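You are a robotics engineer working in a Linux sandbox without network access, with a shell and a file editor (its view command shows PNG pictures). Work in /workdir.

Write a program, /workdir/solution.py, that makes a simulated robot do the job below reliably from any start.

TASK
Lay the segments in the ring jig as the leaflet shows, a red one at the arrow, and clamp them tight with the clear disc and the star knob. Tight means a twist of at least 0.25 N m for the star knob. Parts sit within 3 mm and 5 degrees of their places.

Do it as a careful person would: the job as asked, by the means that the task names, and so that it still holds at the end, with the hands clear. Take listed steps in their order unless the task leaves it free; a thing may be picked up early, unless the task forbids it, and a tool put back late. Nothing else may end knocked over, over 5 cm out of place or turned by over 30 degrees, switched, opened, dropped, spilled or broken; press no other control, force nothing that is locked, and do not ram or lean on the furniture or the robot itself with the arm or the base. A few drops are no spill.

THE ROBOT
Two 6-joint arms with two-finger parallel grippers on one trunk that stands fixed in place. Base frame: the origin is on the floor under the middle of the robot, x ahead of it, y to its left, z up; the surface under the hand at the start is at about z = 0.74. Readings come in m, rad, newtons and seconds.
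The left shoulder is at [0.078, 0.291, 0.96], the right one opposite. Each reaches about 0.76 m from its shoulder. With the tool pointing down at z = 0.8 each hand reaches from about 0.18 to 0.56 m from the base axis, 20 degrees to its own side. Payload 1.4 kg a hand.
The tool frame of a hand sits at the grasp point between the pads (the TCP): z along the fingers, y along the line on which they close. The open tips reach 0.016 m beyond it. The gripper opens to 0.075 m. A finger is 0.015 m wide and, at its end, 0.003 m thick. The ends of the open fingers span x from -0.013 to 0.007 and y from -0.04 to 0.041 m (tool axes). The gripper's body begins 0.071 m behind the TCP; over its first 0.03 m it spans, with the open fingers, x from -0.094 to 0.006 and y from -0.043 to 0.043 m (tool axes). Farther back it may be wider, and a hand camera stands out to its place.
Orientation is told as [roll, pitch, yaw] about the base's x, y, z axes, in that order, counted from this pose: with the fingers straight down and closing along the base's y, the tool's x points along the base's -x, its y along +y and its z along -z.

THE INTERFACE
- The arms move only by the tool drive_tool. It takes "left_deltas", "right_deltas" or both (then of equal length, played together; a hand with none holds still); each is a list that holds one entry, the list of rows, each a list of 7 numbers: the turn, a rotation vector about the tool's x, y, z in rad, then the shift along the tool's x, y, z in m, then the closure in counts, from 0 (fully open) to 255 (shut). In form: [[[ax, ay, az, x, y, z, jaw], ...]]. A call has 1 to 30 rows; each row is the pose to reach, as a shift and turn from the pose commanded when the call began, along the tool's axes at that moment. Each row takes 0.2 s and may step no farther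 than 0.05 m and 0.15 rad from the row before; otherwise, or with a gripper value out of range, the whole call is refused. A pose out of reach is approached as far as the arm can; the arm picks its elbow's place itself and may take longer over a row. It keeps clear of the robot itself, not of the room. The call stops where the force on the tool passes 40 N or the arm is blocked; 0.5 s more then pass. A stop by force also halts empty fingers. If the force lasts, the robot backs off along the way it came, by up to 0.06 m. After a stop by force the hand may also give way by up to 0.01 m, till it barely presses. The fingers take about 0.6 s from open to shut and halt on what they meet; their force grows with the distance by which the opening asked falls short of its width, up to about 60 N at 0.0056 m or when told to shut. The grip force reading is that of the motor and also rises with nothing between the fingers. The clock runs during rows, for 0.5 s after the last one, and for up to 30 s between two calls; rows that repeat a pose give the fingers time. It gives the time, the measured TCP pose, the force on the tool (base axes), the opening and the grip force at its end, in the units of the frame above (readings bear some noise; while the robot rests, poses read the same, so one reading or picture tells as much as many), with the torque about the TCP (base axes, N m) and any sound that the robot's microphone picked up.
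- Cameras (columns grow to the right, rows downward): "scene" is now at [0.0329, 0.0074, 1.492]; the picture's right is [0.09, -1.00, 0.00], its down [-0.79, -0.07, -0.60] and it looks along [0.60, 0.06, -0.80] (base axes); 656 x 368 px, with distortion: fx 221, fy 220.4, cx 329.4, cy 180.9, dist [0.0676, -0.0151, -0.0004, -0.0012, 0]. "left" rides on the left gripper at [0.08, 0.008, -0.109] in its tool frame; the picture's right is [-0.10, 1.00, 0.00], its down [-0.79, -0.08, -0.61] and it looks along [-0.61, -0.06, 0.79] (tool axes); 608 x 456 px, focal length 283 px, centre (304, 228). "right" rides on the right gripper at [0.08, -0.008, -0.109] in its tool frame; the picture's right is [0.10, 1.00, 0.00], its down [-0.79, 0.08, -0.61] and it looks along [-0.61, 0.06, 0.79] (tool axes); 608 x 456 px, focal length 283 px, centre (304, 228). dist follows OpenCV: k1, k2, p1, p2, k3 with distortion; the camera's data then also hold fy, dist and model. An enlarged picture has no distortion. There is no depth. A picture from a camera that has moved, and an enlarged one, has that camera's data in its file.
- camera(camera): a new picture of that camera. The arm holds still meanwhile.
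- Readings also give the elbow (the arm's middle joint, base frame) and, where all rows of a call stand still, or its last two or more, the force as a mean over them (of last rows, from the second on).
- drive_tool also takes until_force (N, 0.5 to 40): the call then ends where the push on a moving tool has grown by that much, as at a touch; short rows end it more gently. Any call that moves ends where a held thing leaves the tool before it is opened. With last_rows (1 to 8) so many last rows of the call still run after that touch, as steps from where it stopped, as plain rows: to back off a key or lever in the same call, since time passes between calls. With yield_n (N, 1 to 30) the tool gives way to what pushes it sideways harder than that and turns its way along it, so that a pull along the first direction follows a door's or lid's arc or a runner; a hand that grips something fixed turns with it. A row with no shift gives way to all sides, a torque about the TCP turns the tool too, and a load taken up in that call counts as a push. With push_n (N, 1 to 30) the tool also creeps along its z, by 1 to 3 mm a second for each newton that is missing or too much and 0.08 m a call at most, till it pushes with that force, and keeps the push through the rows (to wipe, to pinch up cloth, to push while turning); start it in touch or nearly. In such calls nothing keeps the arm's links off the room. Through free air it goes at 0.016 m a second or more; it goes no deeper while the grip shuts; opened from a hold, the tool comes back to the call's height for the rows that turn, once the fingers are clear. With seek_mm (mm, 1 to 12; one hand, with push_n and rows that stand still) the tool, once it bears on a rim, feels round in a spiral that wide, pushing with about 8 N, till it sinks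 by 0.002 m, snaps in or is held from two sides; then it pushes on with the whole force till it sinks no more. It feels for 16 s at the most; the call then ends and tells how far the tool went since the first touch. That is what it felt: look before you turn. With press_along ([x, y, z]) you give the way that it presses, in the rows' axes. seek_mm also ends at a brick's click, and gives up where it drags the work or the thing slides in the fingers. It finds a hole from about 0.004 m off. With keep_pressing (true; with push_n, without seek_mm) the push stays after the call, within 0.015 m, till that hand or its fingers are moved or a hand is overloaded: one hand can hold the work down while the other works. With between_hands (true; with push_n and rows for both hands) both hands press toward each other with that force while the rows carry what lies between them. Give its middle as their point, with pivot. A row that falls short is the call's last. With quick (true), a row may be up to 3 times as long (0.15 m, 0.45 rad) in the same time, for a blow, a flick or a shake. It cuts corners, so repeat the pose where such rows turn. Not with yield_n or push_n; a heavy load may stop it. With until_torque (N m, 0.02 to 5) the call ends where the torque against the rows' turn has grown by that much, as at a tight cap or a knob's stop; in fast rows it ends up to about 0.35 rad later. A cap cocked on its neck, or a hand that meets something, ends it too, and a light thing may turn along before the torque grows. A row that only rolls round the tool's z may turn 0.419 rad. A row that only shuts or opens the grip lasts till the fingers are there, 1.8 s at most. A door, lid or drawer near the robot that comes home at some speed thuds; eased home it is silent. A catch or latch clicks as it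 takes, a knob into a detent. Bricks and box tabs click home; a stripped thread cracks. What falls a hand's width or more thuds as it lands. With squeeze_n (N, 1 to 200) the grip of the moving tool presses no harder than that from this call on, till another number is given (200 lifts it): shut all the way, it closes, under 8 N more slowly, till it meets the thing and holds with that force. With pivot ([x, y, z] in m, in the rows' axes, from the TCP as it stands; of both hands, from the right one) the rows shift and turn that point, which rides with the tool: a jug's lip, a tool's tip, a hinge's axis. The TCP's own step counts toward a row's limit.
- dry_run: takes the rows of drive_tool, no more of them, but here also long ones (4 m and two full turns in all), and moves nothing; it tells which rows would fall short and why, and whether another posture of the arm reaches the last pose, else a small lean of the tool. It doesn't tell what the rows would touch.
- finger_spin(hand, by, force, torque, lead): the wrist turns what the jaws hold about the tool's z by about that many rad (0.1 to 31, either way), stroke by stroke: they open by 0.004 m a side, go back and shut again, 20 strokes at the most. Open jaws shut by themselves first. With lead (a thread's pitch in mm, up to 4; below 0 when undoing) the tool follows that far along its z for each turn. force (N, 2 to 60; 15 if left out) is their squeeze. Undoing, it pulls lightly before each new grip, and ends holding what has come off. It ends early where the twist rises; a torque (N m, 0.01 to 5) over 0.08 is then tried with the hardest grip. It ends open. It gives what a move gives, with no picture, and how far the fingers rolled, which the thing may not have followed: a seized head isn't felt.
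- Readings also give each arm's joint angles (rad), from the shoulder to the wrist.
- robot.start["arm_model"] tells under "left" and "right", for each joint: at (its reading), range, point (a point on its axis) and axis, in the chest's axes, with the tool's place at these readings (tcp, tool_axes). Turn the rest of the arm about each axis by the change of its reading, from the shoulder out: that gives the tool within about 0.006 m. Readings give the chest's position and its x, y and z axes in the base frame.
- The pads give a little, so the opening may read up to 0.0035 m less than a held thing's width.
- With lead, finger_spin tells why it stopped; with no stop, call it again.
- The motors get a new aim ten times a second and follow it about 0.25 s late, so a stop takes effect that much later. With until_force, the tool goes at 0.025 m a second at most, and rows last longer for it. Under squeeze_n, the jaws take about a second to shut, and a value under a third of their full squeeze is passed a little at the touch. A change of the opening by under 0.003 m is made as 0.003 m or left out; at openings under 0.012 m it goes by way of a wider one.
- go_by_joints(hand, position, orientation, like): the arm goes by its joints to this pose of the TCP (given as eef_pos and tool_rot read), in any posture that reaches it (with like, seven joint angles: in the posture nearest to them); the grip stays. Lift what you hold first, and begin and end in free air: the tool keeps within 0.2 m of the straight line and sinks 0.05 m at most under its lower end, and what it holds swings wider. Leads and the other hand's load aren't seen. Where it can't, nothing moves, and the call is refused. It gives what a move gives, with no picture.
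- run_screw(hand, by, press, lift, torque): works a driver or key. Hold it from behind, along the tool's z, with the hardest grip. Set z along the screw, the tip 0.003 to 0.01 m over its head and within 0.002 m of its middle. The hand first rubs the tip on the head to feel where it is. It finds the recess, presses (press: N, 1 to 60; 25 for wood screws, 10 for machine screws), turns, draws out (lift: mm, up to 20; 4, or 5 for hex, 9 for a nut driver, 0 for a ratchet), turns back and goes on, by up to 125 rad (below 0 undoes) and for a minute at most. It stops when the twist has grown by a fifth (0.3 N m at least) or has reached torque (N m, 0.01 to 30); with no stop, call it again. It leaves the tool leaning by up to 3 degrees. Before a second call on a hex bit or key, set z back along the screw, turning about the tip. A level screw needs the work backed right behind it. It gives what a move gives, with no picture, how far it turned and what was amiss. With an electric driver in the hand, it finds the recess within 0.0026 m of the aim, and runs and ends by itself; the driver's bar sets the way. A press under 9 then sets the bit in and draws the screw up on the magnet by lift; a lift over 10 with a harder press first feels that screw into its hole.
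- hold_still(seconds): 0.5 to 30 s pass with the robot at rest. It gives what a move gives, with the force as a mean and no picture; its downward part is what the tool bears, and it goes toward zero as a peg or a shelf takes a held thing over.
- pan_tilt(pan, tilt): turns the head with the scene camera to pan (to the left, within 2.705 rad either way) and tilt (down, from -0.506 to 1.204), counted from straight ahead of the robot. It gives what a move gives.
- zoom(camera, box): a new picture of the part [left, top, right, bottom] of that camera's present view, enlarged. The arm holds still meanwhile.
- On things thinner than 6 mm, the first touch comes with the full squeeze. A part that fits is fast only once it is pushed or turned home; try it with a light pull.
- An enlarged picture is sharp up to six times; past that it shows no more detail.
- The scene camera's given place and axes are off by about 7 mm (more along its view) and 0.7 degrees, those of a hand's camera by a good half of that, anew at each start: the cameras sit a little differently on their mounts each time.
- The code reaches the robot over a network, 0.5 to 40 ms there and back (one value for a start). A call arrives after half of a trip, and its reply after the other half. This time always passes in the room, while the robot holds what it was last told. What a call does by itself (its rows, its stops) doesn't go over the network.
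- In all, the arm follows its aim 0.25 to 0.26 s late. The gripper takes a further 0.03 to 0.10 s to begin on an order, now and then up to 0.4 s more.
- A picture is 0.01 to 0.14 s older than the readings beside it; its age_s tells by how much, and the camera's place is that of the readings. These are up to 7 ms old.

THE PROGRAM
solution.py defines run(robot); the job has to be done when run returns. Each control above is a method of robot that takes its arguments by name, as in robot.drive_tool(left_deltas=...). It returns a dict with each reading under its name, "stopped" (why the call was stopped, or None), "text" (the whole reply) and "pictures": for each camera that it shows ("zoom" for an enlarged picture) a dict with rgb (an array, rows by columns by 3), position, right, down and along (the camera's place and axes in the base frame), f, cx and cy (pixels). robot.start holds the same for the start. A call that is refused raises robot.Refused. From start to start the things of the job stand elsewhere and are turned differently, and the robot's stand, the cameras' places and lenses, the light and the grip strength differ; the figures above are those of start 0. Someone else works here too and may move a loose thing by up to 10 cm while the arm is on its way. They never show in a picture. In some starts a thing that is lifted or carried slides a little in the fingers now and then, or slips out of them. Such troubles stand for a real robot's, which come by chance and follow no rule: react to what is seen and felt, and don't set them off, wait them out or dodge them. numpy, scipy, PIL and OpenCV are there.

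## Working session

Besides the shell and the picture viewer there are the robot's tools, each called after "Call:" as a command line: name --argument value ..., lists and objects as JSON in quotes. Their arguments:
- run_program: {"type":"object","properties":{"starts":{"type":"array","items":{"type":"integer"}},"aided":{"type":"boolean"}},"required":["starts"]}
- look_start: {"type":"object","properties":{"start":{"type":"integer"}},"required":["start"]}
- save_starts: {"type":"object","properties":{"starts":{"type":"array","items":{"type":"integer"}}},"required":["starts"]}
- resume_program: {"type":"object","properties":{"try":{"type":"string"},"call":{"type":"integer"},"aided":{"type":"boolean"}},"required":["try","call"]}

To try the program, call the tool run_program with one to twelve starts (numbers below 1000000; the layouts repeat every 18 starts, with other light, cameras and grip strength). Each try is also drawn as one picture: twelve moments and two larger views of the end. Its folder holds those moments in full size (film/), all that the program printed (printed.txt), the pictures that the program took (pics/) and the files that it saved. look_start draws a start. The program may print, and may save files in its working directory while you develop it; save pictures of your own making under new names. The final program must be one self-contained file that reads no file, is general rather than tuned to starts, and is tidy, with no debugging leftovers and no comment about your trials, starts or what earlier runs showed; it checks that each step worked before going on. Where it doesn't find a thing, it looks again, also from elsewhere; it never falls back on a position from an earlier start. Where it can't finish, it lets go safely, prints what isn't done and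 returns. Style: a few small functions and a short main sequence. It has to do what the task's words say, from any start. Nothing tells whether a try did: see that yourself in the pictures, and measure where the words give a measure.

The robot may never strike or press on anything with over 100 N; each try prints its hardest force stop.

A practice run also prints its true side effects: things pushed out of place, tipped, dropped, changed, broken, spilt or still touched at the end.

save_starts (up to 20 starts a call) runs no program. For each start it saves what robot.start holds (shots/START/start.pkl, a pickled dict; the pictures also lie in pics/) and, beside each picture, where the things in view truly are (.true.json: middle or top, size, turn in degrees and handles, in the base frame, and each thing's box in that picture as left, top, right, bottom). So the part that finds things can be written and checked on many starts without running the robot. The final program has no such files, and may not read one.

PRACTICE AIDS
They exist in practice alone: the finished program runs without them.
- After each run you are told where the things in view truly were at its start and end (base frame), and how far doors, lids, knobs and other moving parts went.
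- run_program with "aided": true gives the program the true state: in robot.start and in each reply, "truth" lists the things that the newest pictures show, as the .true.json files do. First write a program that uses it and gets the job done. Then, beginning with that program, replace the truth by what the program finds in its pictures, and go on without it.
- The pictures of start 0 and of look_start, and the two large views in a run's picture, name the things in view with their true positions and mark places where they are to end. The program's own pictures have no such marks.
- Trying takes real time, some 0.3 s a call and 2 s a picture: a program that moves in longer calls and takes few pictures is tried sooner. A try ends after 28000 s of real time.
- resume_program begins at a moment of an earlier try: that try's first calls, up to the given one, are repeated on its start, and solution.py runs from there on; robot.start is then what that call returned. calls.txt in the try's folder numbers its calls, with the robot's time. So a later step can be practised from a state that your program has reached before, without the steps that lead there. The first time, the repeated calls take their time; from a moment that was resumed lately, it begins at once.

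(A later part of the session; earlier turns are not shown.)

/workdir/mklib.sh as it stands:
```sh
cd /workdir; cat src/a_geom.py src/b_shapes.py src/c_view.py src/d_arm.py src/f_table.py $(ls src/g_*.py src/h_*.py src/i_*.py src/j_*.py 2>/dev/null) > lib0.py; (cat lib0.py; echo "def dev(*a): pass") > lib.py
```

View /workdir/v/m.png

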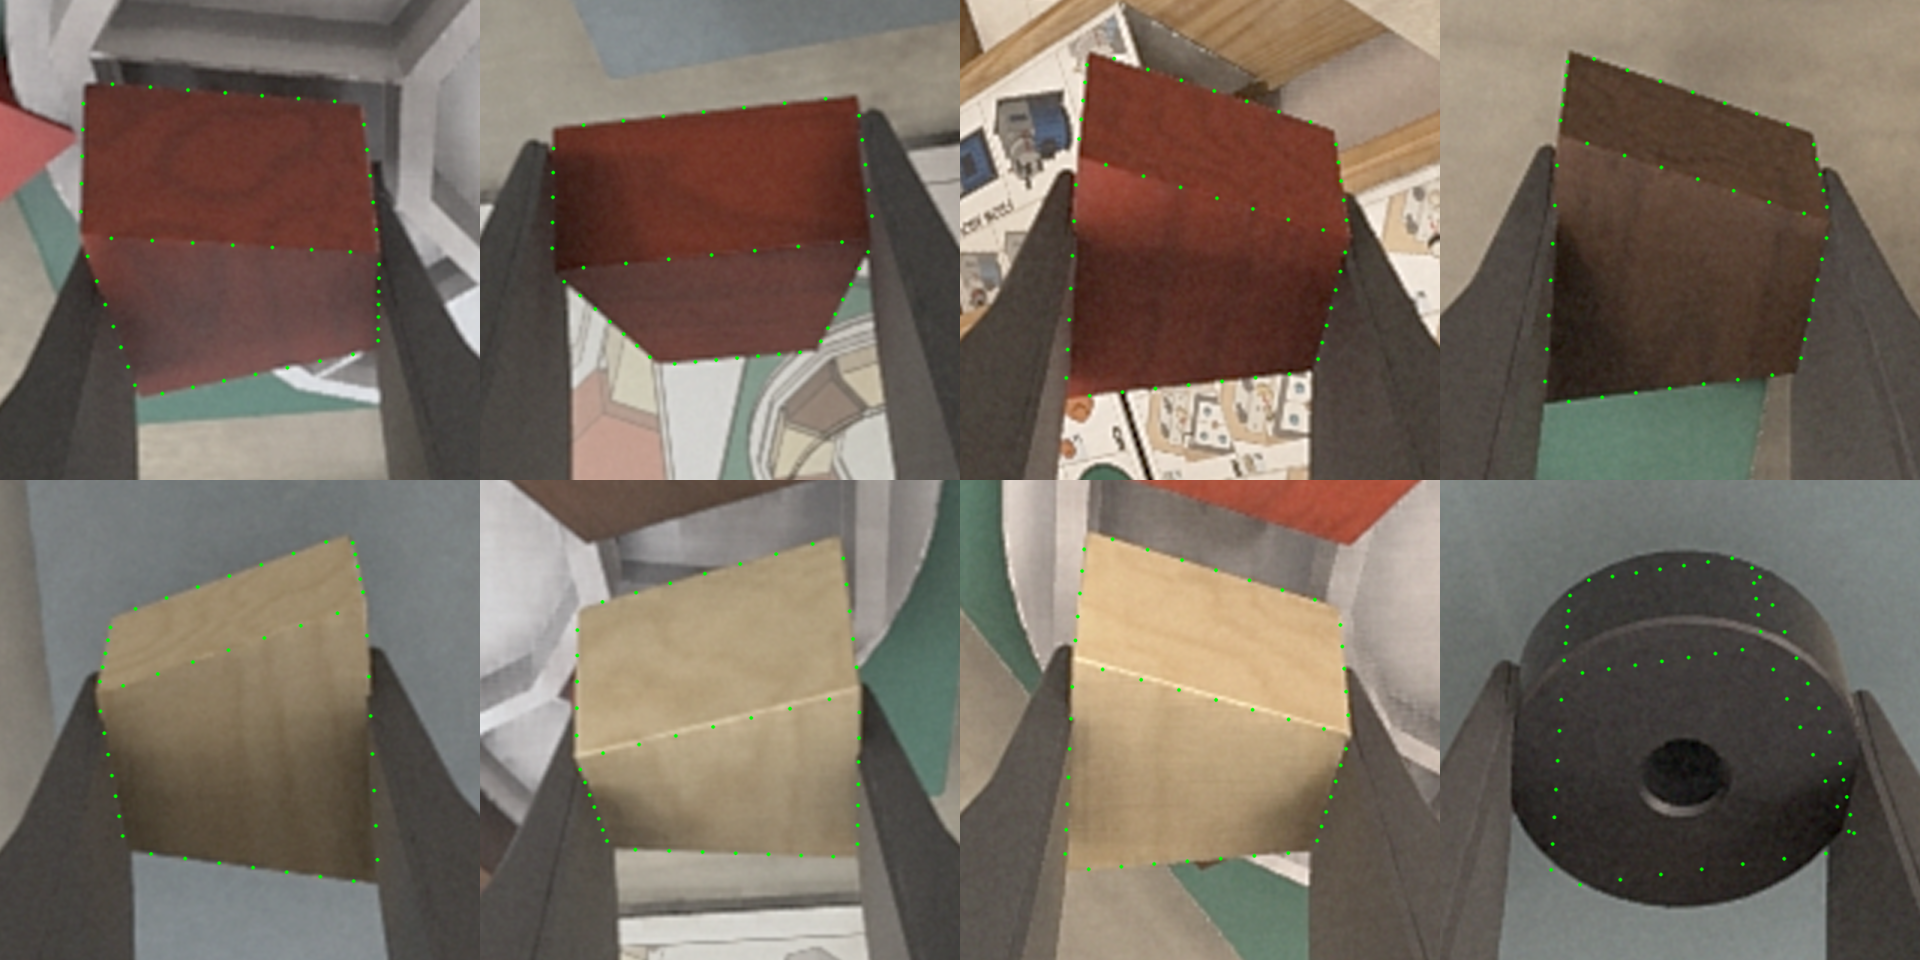

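```bash
cd /workdir; for r in 019_start7 020_start7; do grep -A2 " take " runs/$r/dev.txt | grep -v "^--" | sed 's/^\[[^]]*\]//; s/d[0-9]*_.*jpg//; s/  */ /g' | paste - - - | cut -c1-150; done
```

```text
 take l 0.88 off [-1.1 4.2 1. ] 1.5deg 	 grip l width 0.0292 miss [-1.3 -0.1 -1.2] 	 hold l 0.83 moved [-0.3 -0.2 -1.3] 0.4deg 
 take l 0.89 off [-0.6 0.1 0.9] 0.3deg 	 grip l width 0.0292 miss [-2.3 -0.3 -1.8] 	 hold l 0.79 moved [-0.8 -0.2 -1.2] 0.4deg 
 take l 0.88 off [2.6 0.7 0.7] 0.5deg 	 grip l width 0.0360 miss [ 0.4 0.3 -1.5] 	 hold l 0.81 moved [-0.9 -0.4 -1. ] 0.7deg 
 take r 0.89 off [-2.8 1.7 0.3] 1.1deg 	 grip r width 0.0292 miss [-0.9 -0.2 -2. ] 	 hold r 0.79 moved [-0.6 0.4 -2.2] 0.1deg 
 take l 0.84 off [-0.7 1.7 1.3] 1.0deg 	 grip l width 0.0292 miss [0.5 0.7 0.9] 	 hold l 0.76 moved [-1.2 -0.2 1.8] 1.2deg 
 take r 0.84 off [-1.3 3.9 2.2] 1.4deg 	 grip r width 0.0292 miss [ 0.4 -1. -0.9] 	 hold r 0.78 moved [-2. 0.3 -0.6] 1.0deg 
 take l 0.84 off [1.8 1.9 1.8] 1.0deg 	 grip l width 0.0292 miss [-0. 0. 2.8] 	 hold l 0.69 moved [-1.9 -0.2 3.9] 1.1deg 
 take r 0.81 off [-0.6 0.3 0.9] 0.7deg 	 grip r width 0.0292 miss [-1.1 -0.1 -0.3] 	 hold r 0.76 moved [-2. 0.4 0.3] 1.1deg 
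 take l 0.85 off [-1.4 1.6 1.9] 0.5deg 	 grip l width 0.0292 miss [-1.2 -1.2 -0.4] 	 hold l 0.70 moved [ 0.8 -0.2 0.2] 1.5deg 
 take r 0.84 off [-0. 0.9 1.5] 1.6deg 	 grip r width 0.0289 miss [-1.7 -0.5 -5.3] 	 hold r 0.75 moved [-3.2 0.3 -5.3] 0.1deg 
 take r 0.82 off [-1. 0.6 0.6] 0.7deg 	 grip r width 0.0292 miss [-0.7 -0.4 -0.7] 	 hold r 0.67 moved [-0.7 0.3 -0.8] 1.3deg 
 take l 0.84 off [-1.1 -0.1 1.1] 0.3deg 	 grip l width 0.0289 miss [-0.8 0.5 -1.2] 	 hold l 0.73 moved [-1.1 -0.3 0. ] 0.3deg 
 take r 0.83 off [-0.4 0.8 0.8] 1.0deg 	 grip r width 0.0292 miss [-1.8 -1.3 -1.5] 	 hold r 0.70 moved [-2.5 0.2 -1.7] 0.2deg 
 take l 0.83 off [-1. 0.3 1.7] 0.4deg 	 grip l width 0.0289 miss [-2. -0.1 -2.9] 	 hold l 0.73 moved [-1.7 -0.2 -1.7] 0.4deg 
 take r 0.82 off [-1.7 2.8 1.5] 1.5deg 	 grip r width 0.0292 miss [0. 0.3 0.3] 	 hold r 0.73 moved [0.2 0.4 0. ] 0.3deg 
 take l 0.84 off [1.4 0.2 2.9] 0.1deg 	 grip l width 0.0289 miss [-0. 1.9 0.7] 	 hold l 0.71 moved [-1.2 -0.2 2. ] 0.2deg 
 take l 0.88 off [-1.7 3.4 1.1] 1.5deg 	 grip l width 0.0292 miss [-0.8 0.2 -1.4] 	 hold l 0.85 moved [-1. -0.2 -1.3] 0.2deg 
 take l 0.88 off [-1.1 -0.9 0.9] 0.4deg 	 grip l width 0.0289 miss [ 1.6 -1.4 1.6] 	 hold l 0.81 moved [ 1.9 -0.2 1.1] 0.1deg 
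 take l 0.85 off [ 3.5 -0.2 0.9] 0.3deg 	 grip l width 0.0360 miss [ 0.5 -0.6 0.5] 	 hold l 0.78 moved [0.1 0.3 0.8] 1.9deg 
 take r 0.90 off [-3.9 1. 0.7] 1.3deg 	 grip r width 0.0289 miss [-0.6 0.2 0.9] 	 hold r 0.79 moved [1.3 0.4 0.5] 0.2deg 
 take l 0.84 off [-1.2 1.6 1.2] 1.0deg 	 grip l width 0.0289 miss [-1.5 1. 1.5] 	 hold l 0.74 moved [ 0.6 -0.1 2.2] 1.3deg 
 take r 0.21 off [ 9.8 15.5 -5.7] 4.2deg 	 TROUBLE the part is not where it was 	 state
 take l 0.84 off [-0.4 2.2 0.6] 1.2deg 	 grip l width 0.0292 miss [ 1.5 -0.9 0.1] 	 hold l 0.80 moved [-2.6 -0.3 1.2] 1.5deg 
 take r 0.80 off [-0.9 0.6 0.5] 0.4deg 	 grip r width 0.0292 miss [-0.9 -0.8 -1.7] 	 hold r 0.75 moved [-0.8 0.4 -1.5] 0.6deg 
 take l 0.84 off [0.7 2.1 1.2] 1.0deg 	 grip l width 0.0292 miss [ 1.2 -0.8 2. ] 	 hold l 0.72 moved [-1.8 -0.2 2.5] 1.3deg 
 take r 0.82 off [-1.7 0.6 1. ] 0.7deg 	 grip r width 0.0289 miss [-0.1 -0.6 -0.9] 	 hold r 0.75 moved [-1.5 0.4 -0.7] 1.1deg 
 take l 0.85 off [-1.5 2.1 2.2] 0.8deg 	 grip l width 0.0292 miss [-1. -0.7 -0.2] 	 hold l 0.63 moved [ 0.3 -0.2 1.1] 1.6deg 
 take r 0.85 off [-1.9 2.5 1.7] 1.3deg 	 grip r width 0.0289 miss [-1.2 -0.4 -1.2] 	 hold r 0.73 moved [-0.2 0.3 -1.3] 0.3deg 
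 take l 0.83 off [-1. -0.5 1.3] 0.4deg 	 grip l width 0.0289 miss [-0.5 0.1 -0.8] 	 hold l 0.69 moved [-0.1 -0.2 -0.7] 0.3deg 
 take l 0.83 off [-1. 3.6 1.7] 1.5deg 	 grip l width 0.0289 miss [ 0.5 -0.7 0.1] 	 hold l 0.73 moved [-0.1 -0.1 0. ] 0.2deg 
 take l 0.83 off [-0.1 -0.6 2.5] 0.4deg 	 grip l width 0.0292 miss [-1.6 -0.5 -5.1] 	 hold l 0.76 moved [-2.4 -0.2 -4.6] 0.2deg 
 take r 0.82 off [-2. 2.7 1.2] 1.4deg 	 grip r width 0.0292 miss [ 0.1 -1.9 -1.2] 	 hold r 0.72 moved [-1.5 0.4 -1.4] 0.1deg 
 take l 0.71 off [1.6 1.3 2.1] 0.7deg 	 grip l width 0.0360 miss [-0.1 -1.7 -0.7] 	 hold l 0.62 moved [0.1 0.1 0.6] 1.5deg 
 take l 0.78 off [-1.1 0.9 1.1] 0.4deg 	 grip l width 0.0292 miss [-1.2 1.6 -0.7] 	 hold l 0.69 moved [-2.5 -0.1 0.8] 0.7deg 
 take l 0.78 off [-4.8 0.1 1.1] 0.9deg 	 grip l width 0.0292 miss [-1.6 0.3 -0.6] 	 hold l 0.75 moved [ 1.2 -0.3 -2. ] 0.4deg 
 take r 0.72 off [-0.7 -2.2 2.1] 1.1deg 	 grip r width 0.0384 miss [ 0.4 0.4 -0.5] 	 hold r 0.68 moved [-0.2 0.4 -0.3] 2.5deg 
 take r 0.75 off [-1.5 -0.8 0.4] 0.6deg 	 grip r width 0.0408 miss [-1.5 0.4 -0.6] 	 hold r 0.71 moved [ 0.6 0.4 -1.1] 0.2deg 
```

```bash
cd /workdir; ls; wc -l src/*; cat mk.sh
```

```text
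cal9.pkl
cal_006_start7.pkl
dev_tail.txt
devlog.txt
ed.py
exp_base.txt
exp_collect.txt
exp_knob.txt
exp_play.txt
exp_scene.txt
exp_settle.txt
exp_touch.txt
jig_g.pkl
jigfit.py
kin0.py
lg.sh
lib.py
lib0.py
mk.sh
mklib.sh
mont.py
offline.py
pics
runs
shots
solution.py
src
src_019
start0
state.py
summ.py
t1.py
t10.py
t11.py
t12.py
t13.py
t14.py
t15.py
t16.py
t17.py
t18.py
t19.py
t2.py
t20.py
t21.py
t22.py
t23.py
t24.py
t25.py
t26.py
t27.py
t28.py
t29.py
t3.py
t30.py
t31.py
t32.py
t33.py
t34.py
t35.py
t36.py
t37.py
t4.py
t5.py
t6.py
t7.py
t8.py
t9.py
v
  112 src/a_geom.py
  107 src/b_shapes.py
  128 src/c_view.py
  170 src/d_arm.py
  272 src/f_table.py
   51 src/g_cal.py
  155 src/h_plan.py
  147 src/i_act.py
   54 src/j_main.py
 1196 total
cd /workdir; sh mklib.sh; cat lib0.py dev_tail.txt > solution.py
for s in "$@"; do echo "$s" >> solution.py; done
python3 -c "import ast;ast.parse(open('solution.py').read())"
```

```bash
cd /workdir; cat src/a_geom.py src/b_shapes.py src/c_view.py
```

```text
"""Lays the wood segments in the ring jig and clamps them with the clear disc and the star knob."""
import collections
import copy
import itertools

import cv2
import numpy as np
from scipy.ndimage import binary_closing, binary_fill_holes, binary_opening
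from scipy.optimize import least_squares
from scipy.spatial import ConvexHull
from scipy.spatial.transform import Rotation

# ---------------------------------------------------------------- poses

X, Y, Z = np.eye(3)
DOWN = np.diag([-1.0, 1.0, -1.0])  # tool axes with the fingers straight down
rad, norm, inv = np.radians, np.linalg.norm, np.linalg.inv


def turn(vector):
    vector = np.array(vector, float)
    return Rotation.from_rotvec(vector.reshape(-1, 3)).as_matrix().reshape(vector.shape + (3,))


def about(axis, angle):
    return turn(np.multiply.outer(angle, axis))


def rotvec(rot):
    return Rotation.from_matrix(rot.reshape(-1, 3, 3)).as_rotvec().reshape(rot.shape[:-1])


def frame(rot=np.eye(3), pos=(0, 0, 0)):
    rot, pos = np.asarray(rot), np.asarray(pos, float)
    pose = np.zeros(np.broadcast_shapes(rot.shape[:-2], pos.shape[:-1]) + (4, 4))
    pose[..., :3, :3], pose[..., :3, 3], pose[..., 3, 3] = rot, pos, 1
    return pose


def nudge(six):
    return frame(turn(six[..., :3]), six[..., 3:])


def shifted(pose, by):
    return frame(pos=by) @ pose


def apply(pose, points):
    return points @ np.swapaxes(pose[..., :3, :3], -1, -2) + pose[..., None, :3, 3]


def wrap(angle):
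    return (angle + np.pi) % (2 * np.pi) - np.pi


def yaw_of(pose):
    return np.arctan2(pose[..., 1, 0], pose[..., 0, 0])


def unit(v):
    return v / np.maximum(norm(v, axis=-1, keepdims=True), 1e-12)


def swing_onto(start, end):
    """The smallest turn that takes one direction onto another."""
    axis = np.cross(start, end)
    return turn(unit(axis) * np.arctan2(norm(axis, axis=-1), (start * end).sum(-1))[..., None])


def combinations(*choices):
    return np.array(list(itertools.product(*choices)), float).T


class Linkage:
    """Closed-form kinematics in six angles: swing, shoulder, elbow, wrist pitch, wrist side, roll."""

    def __init__(self, model, chest):
        used = [0, 1, 3, 4, 5, 6]
        point, axis = np.array(model['point'])[used] + chest, unit(np.array(model['axis'])[used])
        tool = frame(Rotation.from_matrix(np.transpose(model['tool_axes'])).as_matrix(), np.add(model['tcp'], chest))
        wrist = point[5] + axis[5] * ((point[4] - point[5]) @ axis[5])
        self.foot = np.r_[point[0, :2], point[1, 2]]
        self.jut = norm(point[1] - self.foot)
        self.links = norm(np.diff([*point[1:4], wrist], axis=0), axis=1)
        self.wrist = apply(inv(tool), wrist[None])[0]
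        sense = np.sign([axis[0, 2], 1, 1, 1, axis[4] @ np.cross(axis[3], tool[:3, 2]), axis[5] @ tool[:3, 2]])
        spans = np.array(model['range'])[used] - np.array(model['at'])[used, None]
        self.low, self.high = np.sort(self.angles(tool)[:, None] + sense[:, None] * spans, axis=1).T

    def angles(self, pose):
        """The elbow-up solution; the elbow's angle is 0 where the pose is out of reach."""
        rot = pose[..., :3, :3]
        wrist = rot @ self.wrist + pose[..., :3, 3] - self.foot
        swing = np.arctan2(wrist[..., 1], wrist[..., 0])
        rot = about(Z, -swing) @ rot
        pitch = np.arctan2(rot[..., 0, 2], rot[..., 2, 2]) % (2 * np.pi)
        side = -np.arcsin(np.clip(rot[..., 1, 2], -1, 1))
        roll = np.arctan2(rot[..., 1, 0], rot[..., 1, 1])
        upper, fore, neck = self.links
        out = np.hypot(wrist[..., 0], wrist[..., 1]) - self.jut - neck * np.sin(pitch)
        up = wrist[..., 2] - neck * np.cos(pitch)
        elbow = np.arccos(np.clip((out ** 2 + up ** 2 - upper ** 2 - fore ** 2) / (2 * upper * fore), -1, 1))
        shoulder = np.arctan2(out, up) - np.arctan2(fore * np.sin(elbow), upper + fore * np.cos(elbow))
        return np.stack([swing, shoulder, elbow, pitch - shoulder - elbow, side, roll], -1)

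    def pose(self, angles):
        pitches = np.cumsum(angles[..., 1:4], -1)
        swing = about(Z, angles[..., 0])
        wrist = np.multiply.outer(self.jut + np.sin(pitches) @ self.links, X) \
            + np.multiply.outer(np.cos(pitches) @ self.links, Z)
        rot = swing @ about(Y, pitches[..., 2]) @ about(X, angles[..., 4]) @ about(Z, angles[..., 5])
        return frame(rot, self.foot + (swing @ wrist[..., None])[..., 0] - rot @ self.wrist)


# ---------------------------------------------------------------- the things' shapes

TABLE = 0.74
BOARD = 0.018  # thickness of the two boards
BASE, FLOOR, RIM, STUD_TOP = 0.01, 0.0164, 0.024, 0.071  # heights on the jig
PATTERN = ['red', 'pale', 'dark', 'pale'] * 3  # the pockets, from the arrow on
LAYING_ORDER = ['red', 'dark', 'pale']


class Shape:
    """Sample points on a body's edges, with the stretch of edge each stands for and the normals of its two faces.
    Along a bright edge, the first face is known to be brighter than what lies beyond."""

    def __init__(self, edges=(), corners=None, faces=None, bright=()):
        self.parts = [np.concatenate(part) for part in zip(*bright, *edges)]
        self.points, self.along, self.face_a, self.face_b = self.parts
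        self.bright = np.arange(len(self.points)) < sum(len(each[0]) for each in bright)
        self.corners, self.faces = corners, faces


def edge(start, end, face_a, face_b, count, inset=0.1):
    steps = np.linspace(inset, 1 - inset, count) if count > 1 else np.array([0.5])
    return [start + np.outer(steps, end - start)] + [np.tile(v, (count, 1)) for v in ((end - start) / count, face_a, face_b)]


def ring(radius, height, count, phase=0.0):
    angles = phase + np.arange(count) * 2 * np.pi / count
    return np.c_[radius * np.cos(angles), radius * np.sin(angles), np.full(count, height)]


def loop(corners, face, count, inset=0.1):
    """The edges round a level face; the face lies to the left of the way from corner to corner."""
    return [edge(a, b, face, unit(np.cross(b - a, Z)), count, inset) for a, b in zip(corners, np.roll(corners, -1, 0))]


def circle(radius, height, count, face=Z):
    return loop(ring(radius / np.cos(np.pi / count), height, count), face, 1)


def barrel(radius, bottom, top):
    return np.r_[ring(radius, top, 12), ring(radius, bottom, 12)]


def segment_shape():
    """A wedge with its width along x, its wide side toward +y, and its thickness along z."""
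    top = np.array([[0.01875, 0.015, 0.01], [-0.01875, 0.015, 0.01], [-0.0107, -0.015, 0.01], [0.0107, -0.015, 0.01]])
    bottom = top * [1, 1, -1]
    sides = unit(np.cross(np.roll(top, -1, 0) - top, Z))
    uprights = [edge(bottom[i], top[i], sides[i], sides[i - 1], 5, 0.15) for i in range(4)]
    return Shape(loop(top, Z, 7) + loop(bottom, -Z, 7) + uprights, np.r_[top, bottom], np.r_[[Z, -Z], sides])


def jig_shape():
    """The bright tops of the walls and of the plate; the arrow lies on +x."""
    edges = circle(0.0919, FLOOR, 48)
    for apothem, way in ((0.042, -1), (0.046, 1), (0.080, -1), (0.084, 1)):
        edges += loop(ring(apothem / np.cos(rad(15)), RIM, 12, rad(15))[::way], Z, 4, 0.15)
    for spoke in ring(1.0, 0, 12, rad(15)):
        for way in (1, -1):
            side = np.cross(spoke, Z) * way
            start, end = (r * spoke + 0.0005 * side + RIM * Z for r in (0.048, 0.082)[::way])
            edges.append(edge(start, end, Z, side, 3, 0.2))
    return Shape(bright=edges)


def disc_shape():
    """The black hub with its bore, and the rim of the clear plate."""
    hub = circle(0.02, 0.011, 32) + circle(0.02, -0.0043, 32, -Z) + circle(0.0048, 0.0102, 10)
    return Shape(hub + circle(0.078, -0.0043, 160)[::8], barrel(0.02, -0.011, 0.011), np.array([-Z]))


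def knob_shape():
    """The six lobes and the brass insert."""
    lobes = ring(1.0, 0, 60) * (0.0202 + 0.0019 * np.cos(np.arange(60) * np.pi / 5))[:, None]
    edges = loop(lobes + 0.0093 * Z, Z, 1) + loop(lobes - 0.001 * Z, -Z, 1) + circle(0.0044, 0.0107, 10)
    return Shape(edges, barrel(0.022, -0.0115, 0.0115), np.array([-Z]), bright=circle(0.008, 0.0115, 16))


SEGMENT, JIG, DISC, KNOB = segment_shape(), jig_shape(), disc_shape(), knob_shape()
SHAPES = {'red': SEGMENT, 'dark': SEGMENT, 'pale': SEGMENT, 'disc': DISC, 'knob': KNOB}
PLATE = barrel(0.081, -0.011, -0.0043)  # the disc's clear part
SEATED = {'disc': FLOOR + 0.031, 'knob': FLOOR + 0.0535}  # how high their middles end on the stud
SEGMENT_TOP = Shape(loop(SEGMENT.corners[:4], Z, 9))
POCKETS = frame(about(Z, rad(30) * np.arange(12) - np.pi / 2), ring(0.063, FLOOR + 0.01, 12))

# Slices through a finger, tip first: z, the span in x and the thickness.
FINGER = np.array([[0.016, -0.005, 0.007, 0.003], [-0.010, -0.031, 0.007, 0.008], [-0.030, -0.053, 0.007, 0.018],
                   [-0.049, -0.094, 0.007, 0.027], [-0.070, -0.094, 0.007, 0.027]])


def finger_corners(opening, side):
    return np.array([[[x, side * (opening / 2 + y), z] for x in (x0, x1) for y in (0, thick)]
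                     for z, x0, x1, thick in FINGER])


def gripper_points(opening):
    """Points all over the fingers, the gripper's body, the wrist and the camera."""
    z = np.r_[np.arange(0.016, -0.015, -0.002), np.arange(-0.016, -0.071, -0.009)]
    x0, x1, thick = (np.interp(-z, -FINGER[:, 0], FINGER[:, i]) for i in (1, 2, 3))
    fingers = [np.c_[x0 + share * (x1 - x0), side * (opening / 2 + out * thick), z]
               for share, side, out in combinations(np.linspace(0, 1, 4), (-1, 1), (0, 1)).T]
    body = combinations(np.linspace(-0.094, 0.007, 7), np.linspace(-0.055, 0.055, 7), [-0.071]).T
    wrist = combinations((-0.094, -0.044, 0.007), (-0.055, 0, 0.055), (-0.11, -0.16, -0.21, -0.26)).T
    camera = combinations((0.06, 0.085, 0.112), (-0.032, 0, 0.032), (-0.092, -0.14)).T
    return np.concatenate(fingers + [body, wrist, camera])


# ---------------------------------------------------------------- pictures and edge fitting

CHANNELS = np.array([[1 / 3, 1 / 3, 1 / 3], [1, -1, 0], [0, 1, -1]])
FREE = np.array([1, 1, 1, 0.1, 0.1, 0.1])  # how far a fit may stray: three turns, three shifts
LEVEL = np.array([1, 1, 1, 0.1, 0.1, 0.0001])
RESTING = np.array([0.0005, 0.0005, 1, 0.1, 0.1, 0.0001])
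ON_STUD = np.array([0.0005, 0.0005, 1, 0.0002, 0.0002, 0.1])


def camera_pose(picture):
    axes = np.c_[picture['right'], picture['down'], picture['along']]
    return frame(Rotation.from_matrix(axes).as_matrix(), picture['position'])


def sample(image, pixels):
    grid = pixels.reshape(-1, 2).astype(np.float32)
    padded = np.resize(grid, (len(grid) // 512 + 1, 512, 2))
    values = cv2.remap(image, padded, None, cv2.INTER_LINEAR, borderMode=cv2.BORDER_REPLICATE)
    return values.reshape((-1,) + image.shape[2:])[:len(grid)].reshape(pixels.shape[:-1] + image.shape[2:])


class View:
    """A picture with the pose of its camera. light holds brightness, redness and yellowness, tone their logarithms."""

    def __init__(self, picture, pose):
        self.rgb, self.f, self.pose = picture['rgb'], picture['f'], pose
        self.middle = np.array([picture['cx'], picture['cy']]) - 0.5
        smooth = cv2.GaussianBlur(self.rgb.astype(np.float32), (0, 0), 0.8) + 12
        self.light, self.tone = cv2.transform(smooth, CHANNELS), cv2.transform(np.log(smooth), CHANNELS)
        self.hidden = np.ones(self.rgb.shape[:2], np.uint8)
        self.hidden[3:-3, 3:-3] = 0

    def seen_from(self, pose):
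        """The same picture, with its camera's pose given in another frame."""
        view = copy.copy(self)
        view.pose = pose
        return view

    def pixels(self, points):
        local = (points - self.pose[:3, 3]) @ self.pose[:3, :3]
        return local[..., :2] / np.maximum(local[..., 2:], 1e-3) * self.f + self.middle

    def ground(self, pixels, height):
        """Where the rays through these pixels meet the level plane at that height."""
        flat = (np.asarray(pixels, float) - self.middle) / self.f
        rays = flat @ self.pose[:3, :2].T + self.pose[:3, 2]
        return self.pose[:3, 3] + rays * (height - self.pose[2, 3]) / rays[..., 2:]

    def box(self, point, span):
        """The part of the picture that is span metres wide round a point, kept inside the picture."""
        size = np.array(self.rgb.shape[1::-1])
        half = size / 2 * min(self.f * span / ((point - self.pose[:3, 3]) @ self.pose[:3, 2]) / size[0], 1)
        middle = np.clip(self.pixels(point), half, size - half)
        return np.r_[middle - half, middle + half].round().astype(int).tolist()

    def outline(self, points, grow=0):
        """The mask of the convex hull of these points."""
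        mask = np.zeros_like(self.hidden)
        hull = cv2.convexHull(np.clip(self.pixels(points.reshape(-1, 3)) * 8, -1e5, 1e5).astype(np.int32))
        cv2.fillConvexPoly(mask, hull, 1, shift=3)
        return cv2.dilate(mask, np.ones((2 * grow + 1,) * 2, np.uint8))

    def hide(self, points):
        self.hidden |= self.outline(points, 2)


def find_edges(view, shape, poses, reach):
    """For each pose and sample point: the way across the edge, the offset to the nearest strong edge in the
    picture, that edge's strength, and how many pixels of the point's own edge are in sight."""
    points = apply(poses, shape.points)
    spin = np.swapaxes(poses[:, :3, :3], 1, 2)
    pixels = view.pixels(points)
    stretch = view.pixels(points + shape.along @ spin) - pixels
    across = unit(np.stack([-stretch[..., 1], stretch[..., 0]], -1))
    steps = np.linspace(-reach, reach, 2 * max(4, int(reach)) + 1)
    lines = pixels[:, :, None] + steps[:, None] * across[:, :, None]
    inside, outside = (sample(view.light, lines + way * across[:, :, None]) for way in (-0.7, 0.7))
    change = (inside - outside) / inside[..., :1].mean(2, keepdims=True)
    contrast = np.where(shape.bright[:, None], np.maximum(change[..., 0], 0), np.sqrt(change ** 2 @ np.float32([1, 3, 3])))
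    peaks = (contrast[..., 1:-1] >= contrast[..., :-2]) & (contrast[..., 1:-1] > contrast[..., 2:])
    merit = peaks * np.sqrt(contrast[..., 1:-1]) * np.exp(-(steps[1:-1] / reach) ** 2)
    best = merit.argmax(-1)
    before, peak, after = (np.take_along_axis(contrast, best[..., None] + i, -1)[..., 0] for i in range(3))
    between = np.clip(0.5 * (before - after) / np.minimum(before - 2 * peak + after, -1e-6), -0.5, 0.5)
    to_camera = unit(view.pose[:3, 3] - points)
    facing = np.maximum((shape.face_a @ spin * to_camera).sum(-1), (shape.face_b @ spin * to_camera).sum(-1))
    seen = np.clip(facing / 0.15, 0, 1) * (sample(view.hidden, pixels) == 0) * norm(stretch, axis=-1)
    strength = (merit.max(-1) > 0) * peak / (peak + 0.05)
    return points, across, steps[best + 1] + between * (steps[1] - steps[0]), strength, seen


def fit(view, shape, guesses, reaches, leeway=FREE):
    """Pulls each guess onto the picture's edges. Gives the poses and the share of their edges that were found."""
    guesses = guesses.reshape(-1, 4, 4)
    poses = guesses.copy()
    for reach in reaches:
        points, across, offset, strength, seen = find_edges(view, shape, poses, reach)
        local = (points - view.pose[:3, 3]) @ view.pose[:3, :3]
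        depth = np.maximum(local[..., 2:], 1e-3)
        slope = np.concatenate([across, -(across * local[..., :2]).sum(-1, keepdims=True) / depth], -1)
        slope = slope * view.f / depth @ view.pose[:3, :3].T
        rows = np.concatenate([np.cross(points - poses[:, None, :3, 3], slope), slope], -1)
        strayed = np.c_[rotvec(poses[:, :3, :3] @ np.swapaxes(guesses[:, :3, :3], 1, 2)), (poses - guesses)[:, :3, 3]]
        step, scatter, trust = np.zeros((len(poses), 6)), reach / 4, strength ** 2 * np.minimum(seen / 5, 1)
        for _ in range(3):
            miss = offset - (rows @ step[..., None])[..., 0]
            weighted = np.swapaxes(rows, 1, 2) * (trust / (scatter ** 2 + miss ** 2))[:, None]
            step = np.linalg.solve(weighted @ rows + np.diag(leeway ** -2.0),
                                   weighted @ offset[..., None] - (strayed / leeway ** 2)[..., None])[..., 0]
        poses = frame(turn(step[:, :3]) @ poses[:, :3, :3], poses[:, :3, 3] + step[:, 3:])
    _, _, offset, strength, seen = find_edges(view, shape, poses, 2.5)
    least = norm(shape.along, axis=1).sum() / 8 * view.f / norm(poses[:, :3, 3] - view.pose[:3, 3], axis=1)
    return poses, (seen * strength * np.exp(-(offset / 1.2) ** 2)).sum(1) / np.maximum(seen.sum(1), least)


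def best_fit(view, shape, guesses, reach, leeway=FREE):
    """A rough fit from every guess, then a fine one from the most promising."""
    poses, scores = fit(view, shape, guesses, [reach, reach, reach * 0.7, reach * 0.5], leeway)
    poses, scores = fit(view, shape, poses[np.argsort(-scores)[:5 + len(poses) // 20]], [4, 3, 2.5, 2], leeway)
    return poses[scores.argmax()], scores.max()


def around(pose, xs, ys, yaws=(0,)):
    """That pose shifted and turned on the table by all these amounts."""
    x, y, yaw = combinations(xs, ys, yaws)
    return frame(about(Z, yaw) @ pose[:3, :3], pose[:3, 3] + np.c_[x, y, 0 * x])
```

```bash
cd /workdir; cat src/d_arm.py src/g_cal.py
```

```text
# ---------------------------------------------------------------- the arms

OPEN = 0.075
FRICTION = np.array([0.004, 0.016, 0.013, 0.011, 0.008, 0.009])  # how far each joint trails its aim, rad
SWING_PLAY = 0.003  # the first joint's link trails its motor by this much
REST = {'left': np.array([0, -0.45, 1.55, 1.5, 0, 0]), 'right': np.array([-1.0, -0.45, 1.55, 1.5, 0, 0])}
LOG = []  # DEV


class Trouble(Exception):
    """A step that didn't work out; the job looks again and goes on."""


class Arm:
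    """One arm. Its poses are true ones: the readings, corrected by what its camera has seen of the jig."""

    def __init__(self, robot, side):
        self.robot, self.side, self.swing, self.held = robot, side, 0.0, None
        self.link = Linkage(robot.start['arm_model'][side], robot.start['chest position'])
        self.low, self.high = np.maximum(self.link.low + 0.02, [-9, -9, 0.2, -9, -9, -9]), self.link.high - 0.02
        self.note(robot.start)
        self.aim, self.aim_known, self.opening, self.lag = self.motors, False, OPEN, np.array([-FRICTION, FRICTION])
        self.picture = robot.start['pictures'][side]
        self.base, self.offsets = np.eye(4), np.zeros(6)
        self.other_hand = self.link.pose(REST['left' if side == 'right' else 'right'])[:2, 3] - 2 * self.link.foot[1] * Y[:2]
        self.mount = self.told_mount = inv(self.link.pose(self.motors)) @ camera_pose(self.picture)

    def note(self, reply):
        rot = Rotation.from_euler('xyz', reply[self.side + '_tool_rot']).as_matrix() @ DOWN
        self.motors = self.link.angles(frame(rot, reply[self.side + '_eef_pos']))
        self.swing = np.clip(self.swing, self.motors[0] - SWING_PLAY, self.motors[0] + SWING_PLAY)
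        self.angles, self.width = np.r_[self.swing, self.motors[1:]], reply[self.side + '_grip_width']
        self.reply = reply

    @property
    def pose(self):
        return self.pose_at(self.angles)

    def pose_at(self, angles):
        return self.base @ self.link.pose(angles + self.offsets)

    def angles_for(self, pose):
        return self.link.angles(inv(self.base) @ pose) - self.offsets

    def leeway(self, pose):
        """How far the joints stay from their ends and the elbow from straight, in rad; below 0 is out of reach."""
        angles = self.angles_for(pose)
        ends = np.minimum(angles - self.link.low, self.link.high - angles).min(-1) - 0.06
        apart = norm((pose[..., :2, :3] @ self.link.wrist + pose[..., :2, 3]) - self.other_hand, axis=-1)
        return np.min([ends, angles[..., 2] + min(self.offsets[2], 0) - 0.3, 1.15 - abs(angles[..., 0]), 4 * (apart - 0.21)], 0)

    def drive(self, path, **options):
        """Plays a list of joint aims as rows."""
        for first in range(0, len(path), 30):
            part = np.array(path[first:first + 30])
            steps = inv(self.link.pose(self.aim)) @ self.link.pose(part)
            jaw = np.full(len(part), round(255 * (1 - np.clip(self.opening / OPEN, 0, 1))))
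            rows = np.c_[rotvec(steps[:, :3, :3]), steps[:, :3, 3], jaw].tolist()
            self.note(self.robot.drive_tool(**{self.side + '_deltas': [rows]}, **options))
            hitch = self.reply['stopped'] or next((key for key in self.reply if 'out of reach' in key), None)
            self.aim, self.aim_known = (self.motors, False) if hitch or 'seek_mm' in options else (part[-1], self.aim_known)
            if hitch and 'seek_mm' not in options:
                raise Trouble(f'the {self.side} arm stopped short: {hitch}')

    def rows_to(self, start, end, pace):
        poses = self.link.pose(np.linspace(start, end, 21))
        shift = norm(np.diff(poses[:, :3, 3], axis=0), axis=1).max()
        spin = norm(rotvec(np.swapaxes(poses[:-1, :3, :3], 1, 2) @ poses[1:, :3, :3]), axis=1).max()
        return list(np.linspace(start, end, int(20 * max(shift / pace, spin / 0.14)) + 2)[1:])

    def go(self, waypoints, pace=0.04, free=True):
        """Goes through these joint angles at pace metres a row, aiming ahead by what friction will take off.
        How much that is, each joint learns from where it comes to rest in free air."""
        path, passed, ahead, run = [self.aim], self.angles, self.aim - self.angles, np.zeros(6)
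        for angles in waypoints:
            step = angles - passed
            moving = np.minimum(abs(step) / 0.003, 1)
            ahead = ahead + moving * (np.where(step > 0, self.lag[1], self.lag[0]) - ahead)
            path += self.rows_to(path[-1], np.clip(angles + ahead, self.low, self.high), pace)
            passed, run = angles, np.where((moving == 1) & (step * run < 0), step, run + step)
        self.drive(path[1:])
        if abs(run[0]) > 2 * SWING_PLAY:
            self.angles[0] = self.swing = self.motors[0] - np.copysign(SWING_PLAY, run[0])
        learning = 0.4 * (free and self.aim_known) * np.array([run < -0.008, run > 0.008])
        self.lag += learning * np.clip(self.aim - self.angles - self.lag, -0.01, 0.01)

    def line(self, pose, pace=0.015, free=True):
        """Goes straight to that pose."""
        start, shares = self.pose, np.linspace(0, 1, 5)[1:, None]
        path = frame(turn(shares * rotvec(pose[:3, :3] @ start[:3, :3].T)) @ start[:3, :3], start[:3, 3] + shares * (pose - start)[:3, 3])
        self.go(self.angles_for(path if norm((pose - start)[:3, 3]) > 0.03 else path[-1:]), pace, free)
        LOG.append(('line', self.side, start, pose, self.pose, self.angles_for(pose), self.angles, self.aim))  # DEV

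    def settle(self, pose, tolerance, back=0.015, tries=4):
        """Comes down on that pose with all joints sliding, over again till it rests near enough to it."""
        goal, above = self.angles_for(np.array([pose, backed(pose, back)]))
        run_up = above - np.where(abs(goal - above) < 0.015, np.copysign(0.012, goal - above), 0)
        for _ in range(tries):
            start = self.pose  # DEV
            self.go([run_up, above, goal], 0.006)
            LOG.append(('settle', self.side, start, pose, self.pose, goal, self.angles, self.aim))  # DEV
            if norm((self.pose - pose)[:3, 3] * [1, 1, 0.5]) < tolerance:
                return

    def lifted(self, angles, level):
        """These joint angles with the arm raised at the shoulder till the tool is at that level."""
        raised = np.clip(angles + np.outer(np.arange(0, 1, 0.01), [0, -1, 0, 1, 0, 0]), self.low, self.high)
        return raised[abs(self.pose_at(raised)[:, 2, 3] - level).argmin()]

    def travel(self, pose, heights):
        """Goes up, across clear of everything, and down to that pose."""
        goal = self.angles_for(pose)
        for level in (0.87, 0.9, 0.94, 0.98):
            ends = [self.lifted(self.angles, level), self.lifted(goal, level)]
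            across = self.pose_at(np.linspace(*ends, 40))
            if apply(across, gripper_points(OPEN))[..., 2].min() > TABLE + STUD_TOP + 0.035 and heights.clearance(across, OPEN).min() > 0:
                break
        else:
            ends.insert(1, np.r_[(ends[0][0] + goal[0]) / 2, REST[self.side][1:]])
        self.go(ends)
        self.go([goal], 0.025)

    def feel(self, push, reach):
        """Presses straight down and feels round, reach millimetres wide, till what is held sinks in."""
        self.drive([self.aim] * 2, push_n=push, seek_mm=reach, press_along=(-self.pose[2, :3]).tolist())

    def grip(self, opening, squeeze=200):
        self.opening = opening
        self.drive([self.aim], squeeze_n=squeeze)

    def park(self):
        """Goes to the rest pose, which also tells again where the arm's aim is."""
        self.go([REST[self.side]])
        pose = self.link.pose(REST[self.side])
        angles = Rotation.from_matrix(pose[:3, :3] @ DOWN).as_euler('xyz')
        self.note(self.robot.go_by_joints(hand=self.side, position=pose[:3, 3].tolist(), orientation=angles.tolist()))
        self.aim, self.aim_known = REST[self.side], True

    def look(self, point=None, span=None):
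        """A view of the hand's camera, whole or span metres wide round a point."""
        self.note(self.robot.hold_still(seconds=0.5))
        camera = self.pose @ self.mount
        if point is None:
            return View(self.robot.camera(camera=self.side)['pictures'][self.side], camera)
        return View(self.robot.zoom(camera=self.side, box=View(self.picture, camera).box(point, span))['pictures']['zoom'], camera)

    def masked(self, view):
        """Marks the gripper as hidden in a view of its camera."""
        for side, level in itertools.product((-1, 1), range(len(FINGER) - 1)):
            view.hide(apply(self.pose, finger_corners(self.width, side)[level:level + 2].reshape(-1, 3)))
        view.hide(apply(self.pose, combinations((-0.094, 0.007), (-0.06, 0.06), (-0.055, -0.12)).T))
        return view

    def calibrate(self, sightings, tips=None):
        """Fits the arm's base, joint offsets and camera mount to camera poses seen and to the open fingertips."""
        angles, cameras = map(np.array, zip(*sightings))
        scale = np.r_[[0.01] * 3, [0.006] * 3, [0.05] * 6, [0.006] * 3, [0.004] * 3]

        def misses(x):
            self.base, self.offsets, self.mount = nudge(x[:6]), x[6:12], self.told_mount @ nudge(x[12:])
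            tools = inv(cameras @ inv(self.mount)) @ self.pose_at(angles)
            parts = [x / scale, rotvec(tools[:, :3, :3]) / 0.004, tools[:, :3, 3] / 0.0007]
            if tips is not None:
                local = apply(inv(self.mount), np.array([[0.007, -0.0387, 0.0135], [0.007, 0.0387, 0.0135]]))
                parts.append((local[:, :2] / local[:, 2:] - tips) / 0.001)
            return np.concatenate([part.ravel() for part in parts])

        return misses(least_squares(misses, np.zeros(18), x_scale=scale, loss='soft_l1', f_scale=2).x)[18:]


# ---------------------------------------------------------------- learning where the hands truly are

def fingertips(views):
    """The two fingertips as rays of the camera: the top ends of what is dark in all pictures."""
    bright = np.max([view.rgb.max(2) for view in views], 0).astype(np.float32)
    bright = cv2.resize(bright, None, fx=4, fy=4, interpolation=cv2.INTER_CUBIC)
    body = cv2.resize(views[0].hidden, None, fx=4, fy=4, interpolation=cv2.INTER_NEAREST)[20:-20, 20:-20] > 0
    level = 0.7 * np.median(bright[20:-20, 20:-20][body]) + 0.3 * np.median(bright[20:-20, 20:-20][~body])
    columns, rows = blobs(bright < level, 0)[0].T
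    tips = []
    for half in (columns < bright.shape[1] / 2, columns >= bright.shape[1] / 2):
        top = rows[half].min()
        tips.append([columns[half][rows[half] < top + 4].mean() + 0.5, top])
    return (np.array(tips) / 4 - 0.5 - views[0].middle) / views[0].f


def jig_viewpoints(arm, table, count):
    """Tool poses, as unlike as can be, from which the hand's camera sees the jig above the fingers."""
    yaw, lean, roll, distance = combinations(rad(np.arange(0, 360, 30)), rad([0, 15, 30, 45]), rad(np.arange(0, 360, 20)), (0.22, 0.27, 0.32))
    rot = about(Z, yaw) @ about(Y, lean) @ about(Z, roll) @ DOWN
    sight = arm.mount[:3, 3] + np.outer(distance, [-0.45, 0, 0.89])
    poses = frame(rot, table.jig[:3, 3] + RIM * Z - (rot @ sight[..., None])[..., 0])
    steep = unit((poses @ arm.mount - table.jig)[:, :3, 3])[:, 2] > 0.7
    poses = poses[steep & (poses[:, 2, 3] > TABLE + 0.12) & (arm.leeway(poses) > 0.08)]
    poses = poses[table.fixed.clearance(poses, OPEN) > 0.04]
    angles = arm.angles_for(poses) * [3, 2, 1, 1, 3, 1]
    chosen = [norm(angles - angles.mean(0), axis=1).argmax()]
    while len(chosen) < count:
        chosen.append(norm(angles[:, None] - angles[chosen], axis=2).min(1).argmax())
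    return poses[sorted(chosen, key=lambda i: angles[i, 5])]


def calibrate(arm, table):
    """Looks at the jig from several postures, to learn where the hand and its camera truly are."""
    views, sightings = [], []
    for angles in arm.angles_for(jig_viewpoints(arm, table, 8)):
        arm.travel(arm.pose_at(angles), table.fixed)
        views.append(arm.masked(arm.look()))
        span = np.arange(-4, 5) * 0.008 if len(sightings) < 3 else np.arange(-2, 3) * 0.006
        seen, score = best_fit(views[-1], JIG, around(table.jig, span, span), 7, np.array([0.1] * 3 + [0.03] * 3))
        dev('cal', arm, f'{score:.2f} {(seen - table.jig)[:3, 3].round(4)}', views[-1], (JIG, seen))  # DEV
        if score > 0.35:
            sightings.append((arm.angles, table.jig @ inv(seen) @ views[-1].pose))
            arm.calibrate(sightings)
    arm.park()
    if len(sightings) < 6:
        raise Trouble(f'the {arm.side} hand did not see the jig')
    misses = arm.calibrate(sightings, fingertips(views))
    dev('calibrated', arm, str([len(sightings), np.sqrt((misses[:-4] ** 2).mean()).round(2), misses[-4:].round(1), arm.offsets.round(3), arm.base[:3, 3].round(4), arm.mount[:3, 3].round(4)]))  # DEV
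```

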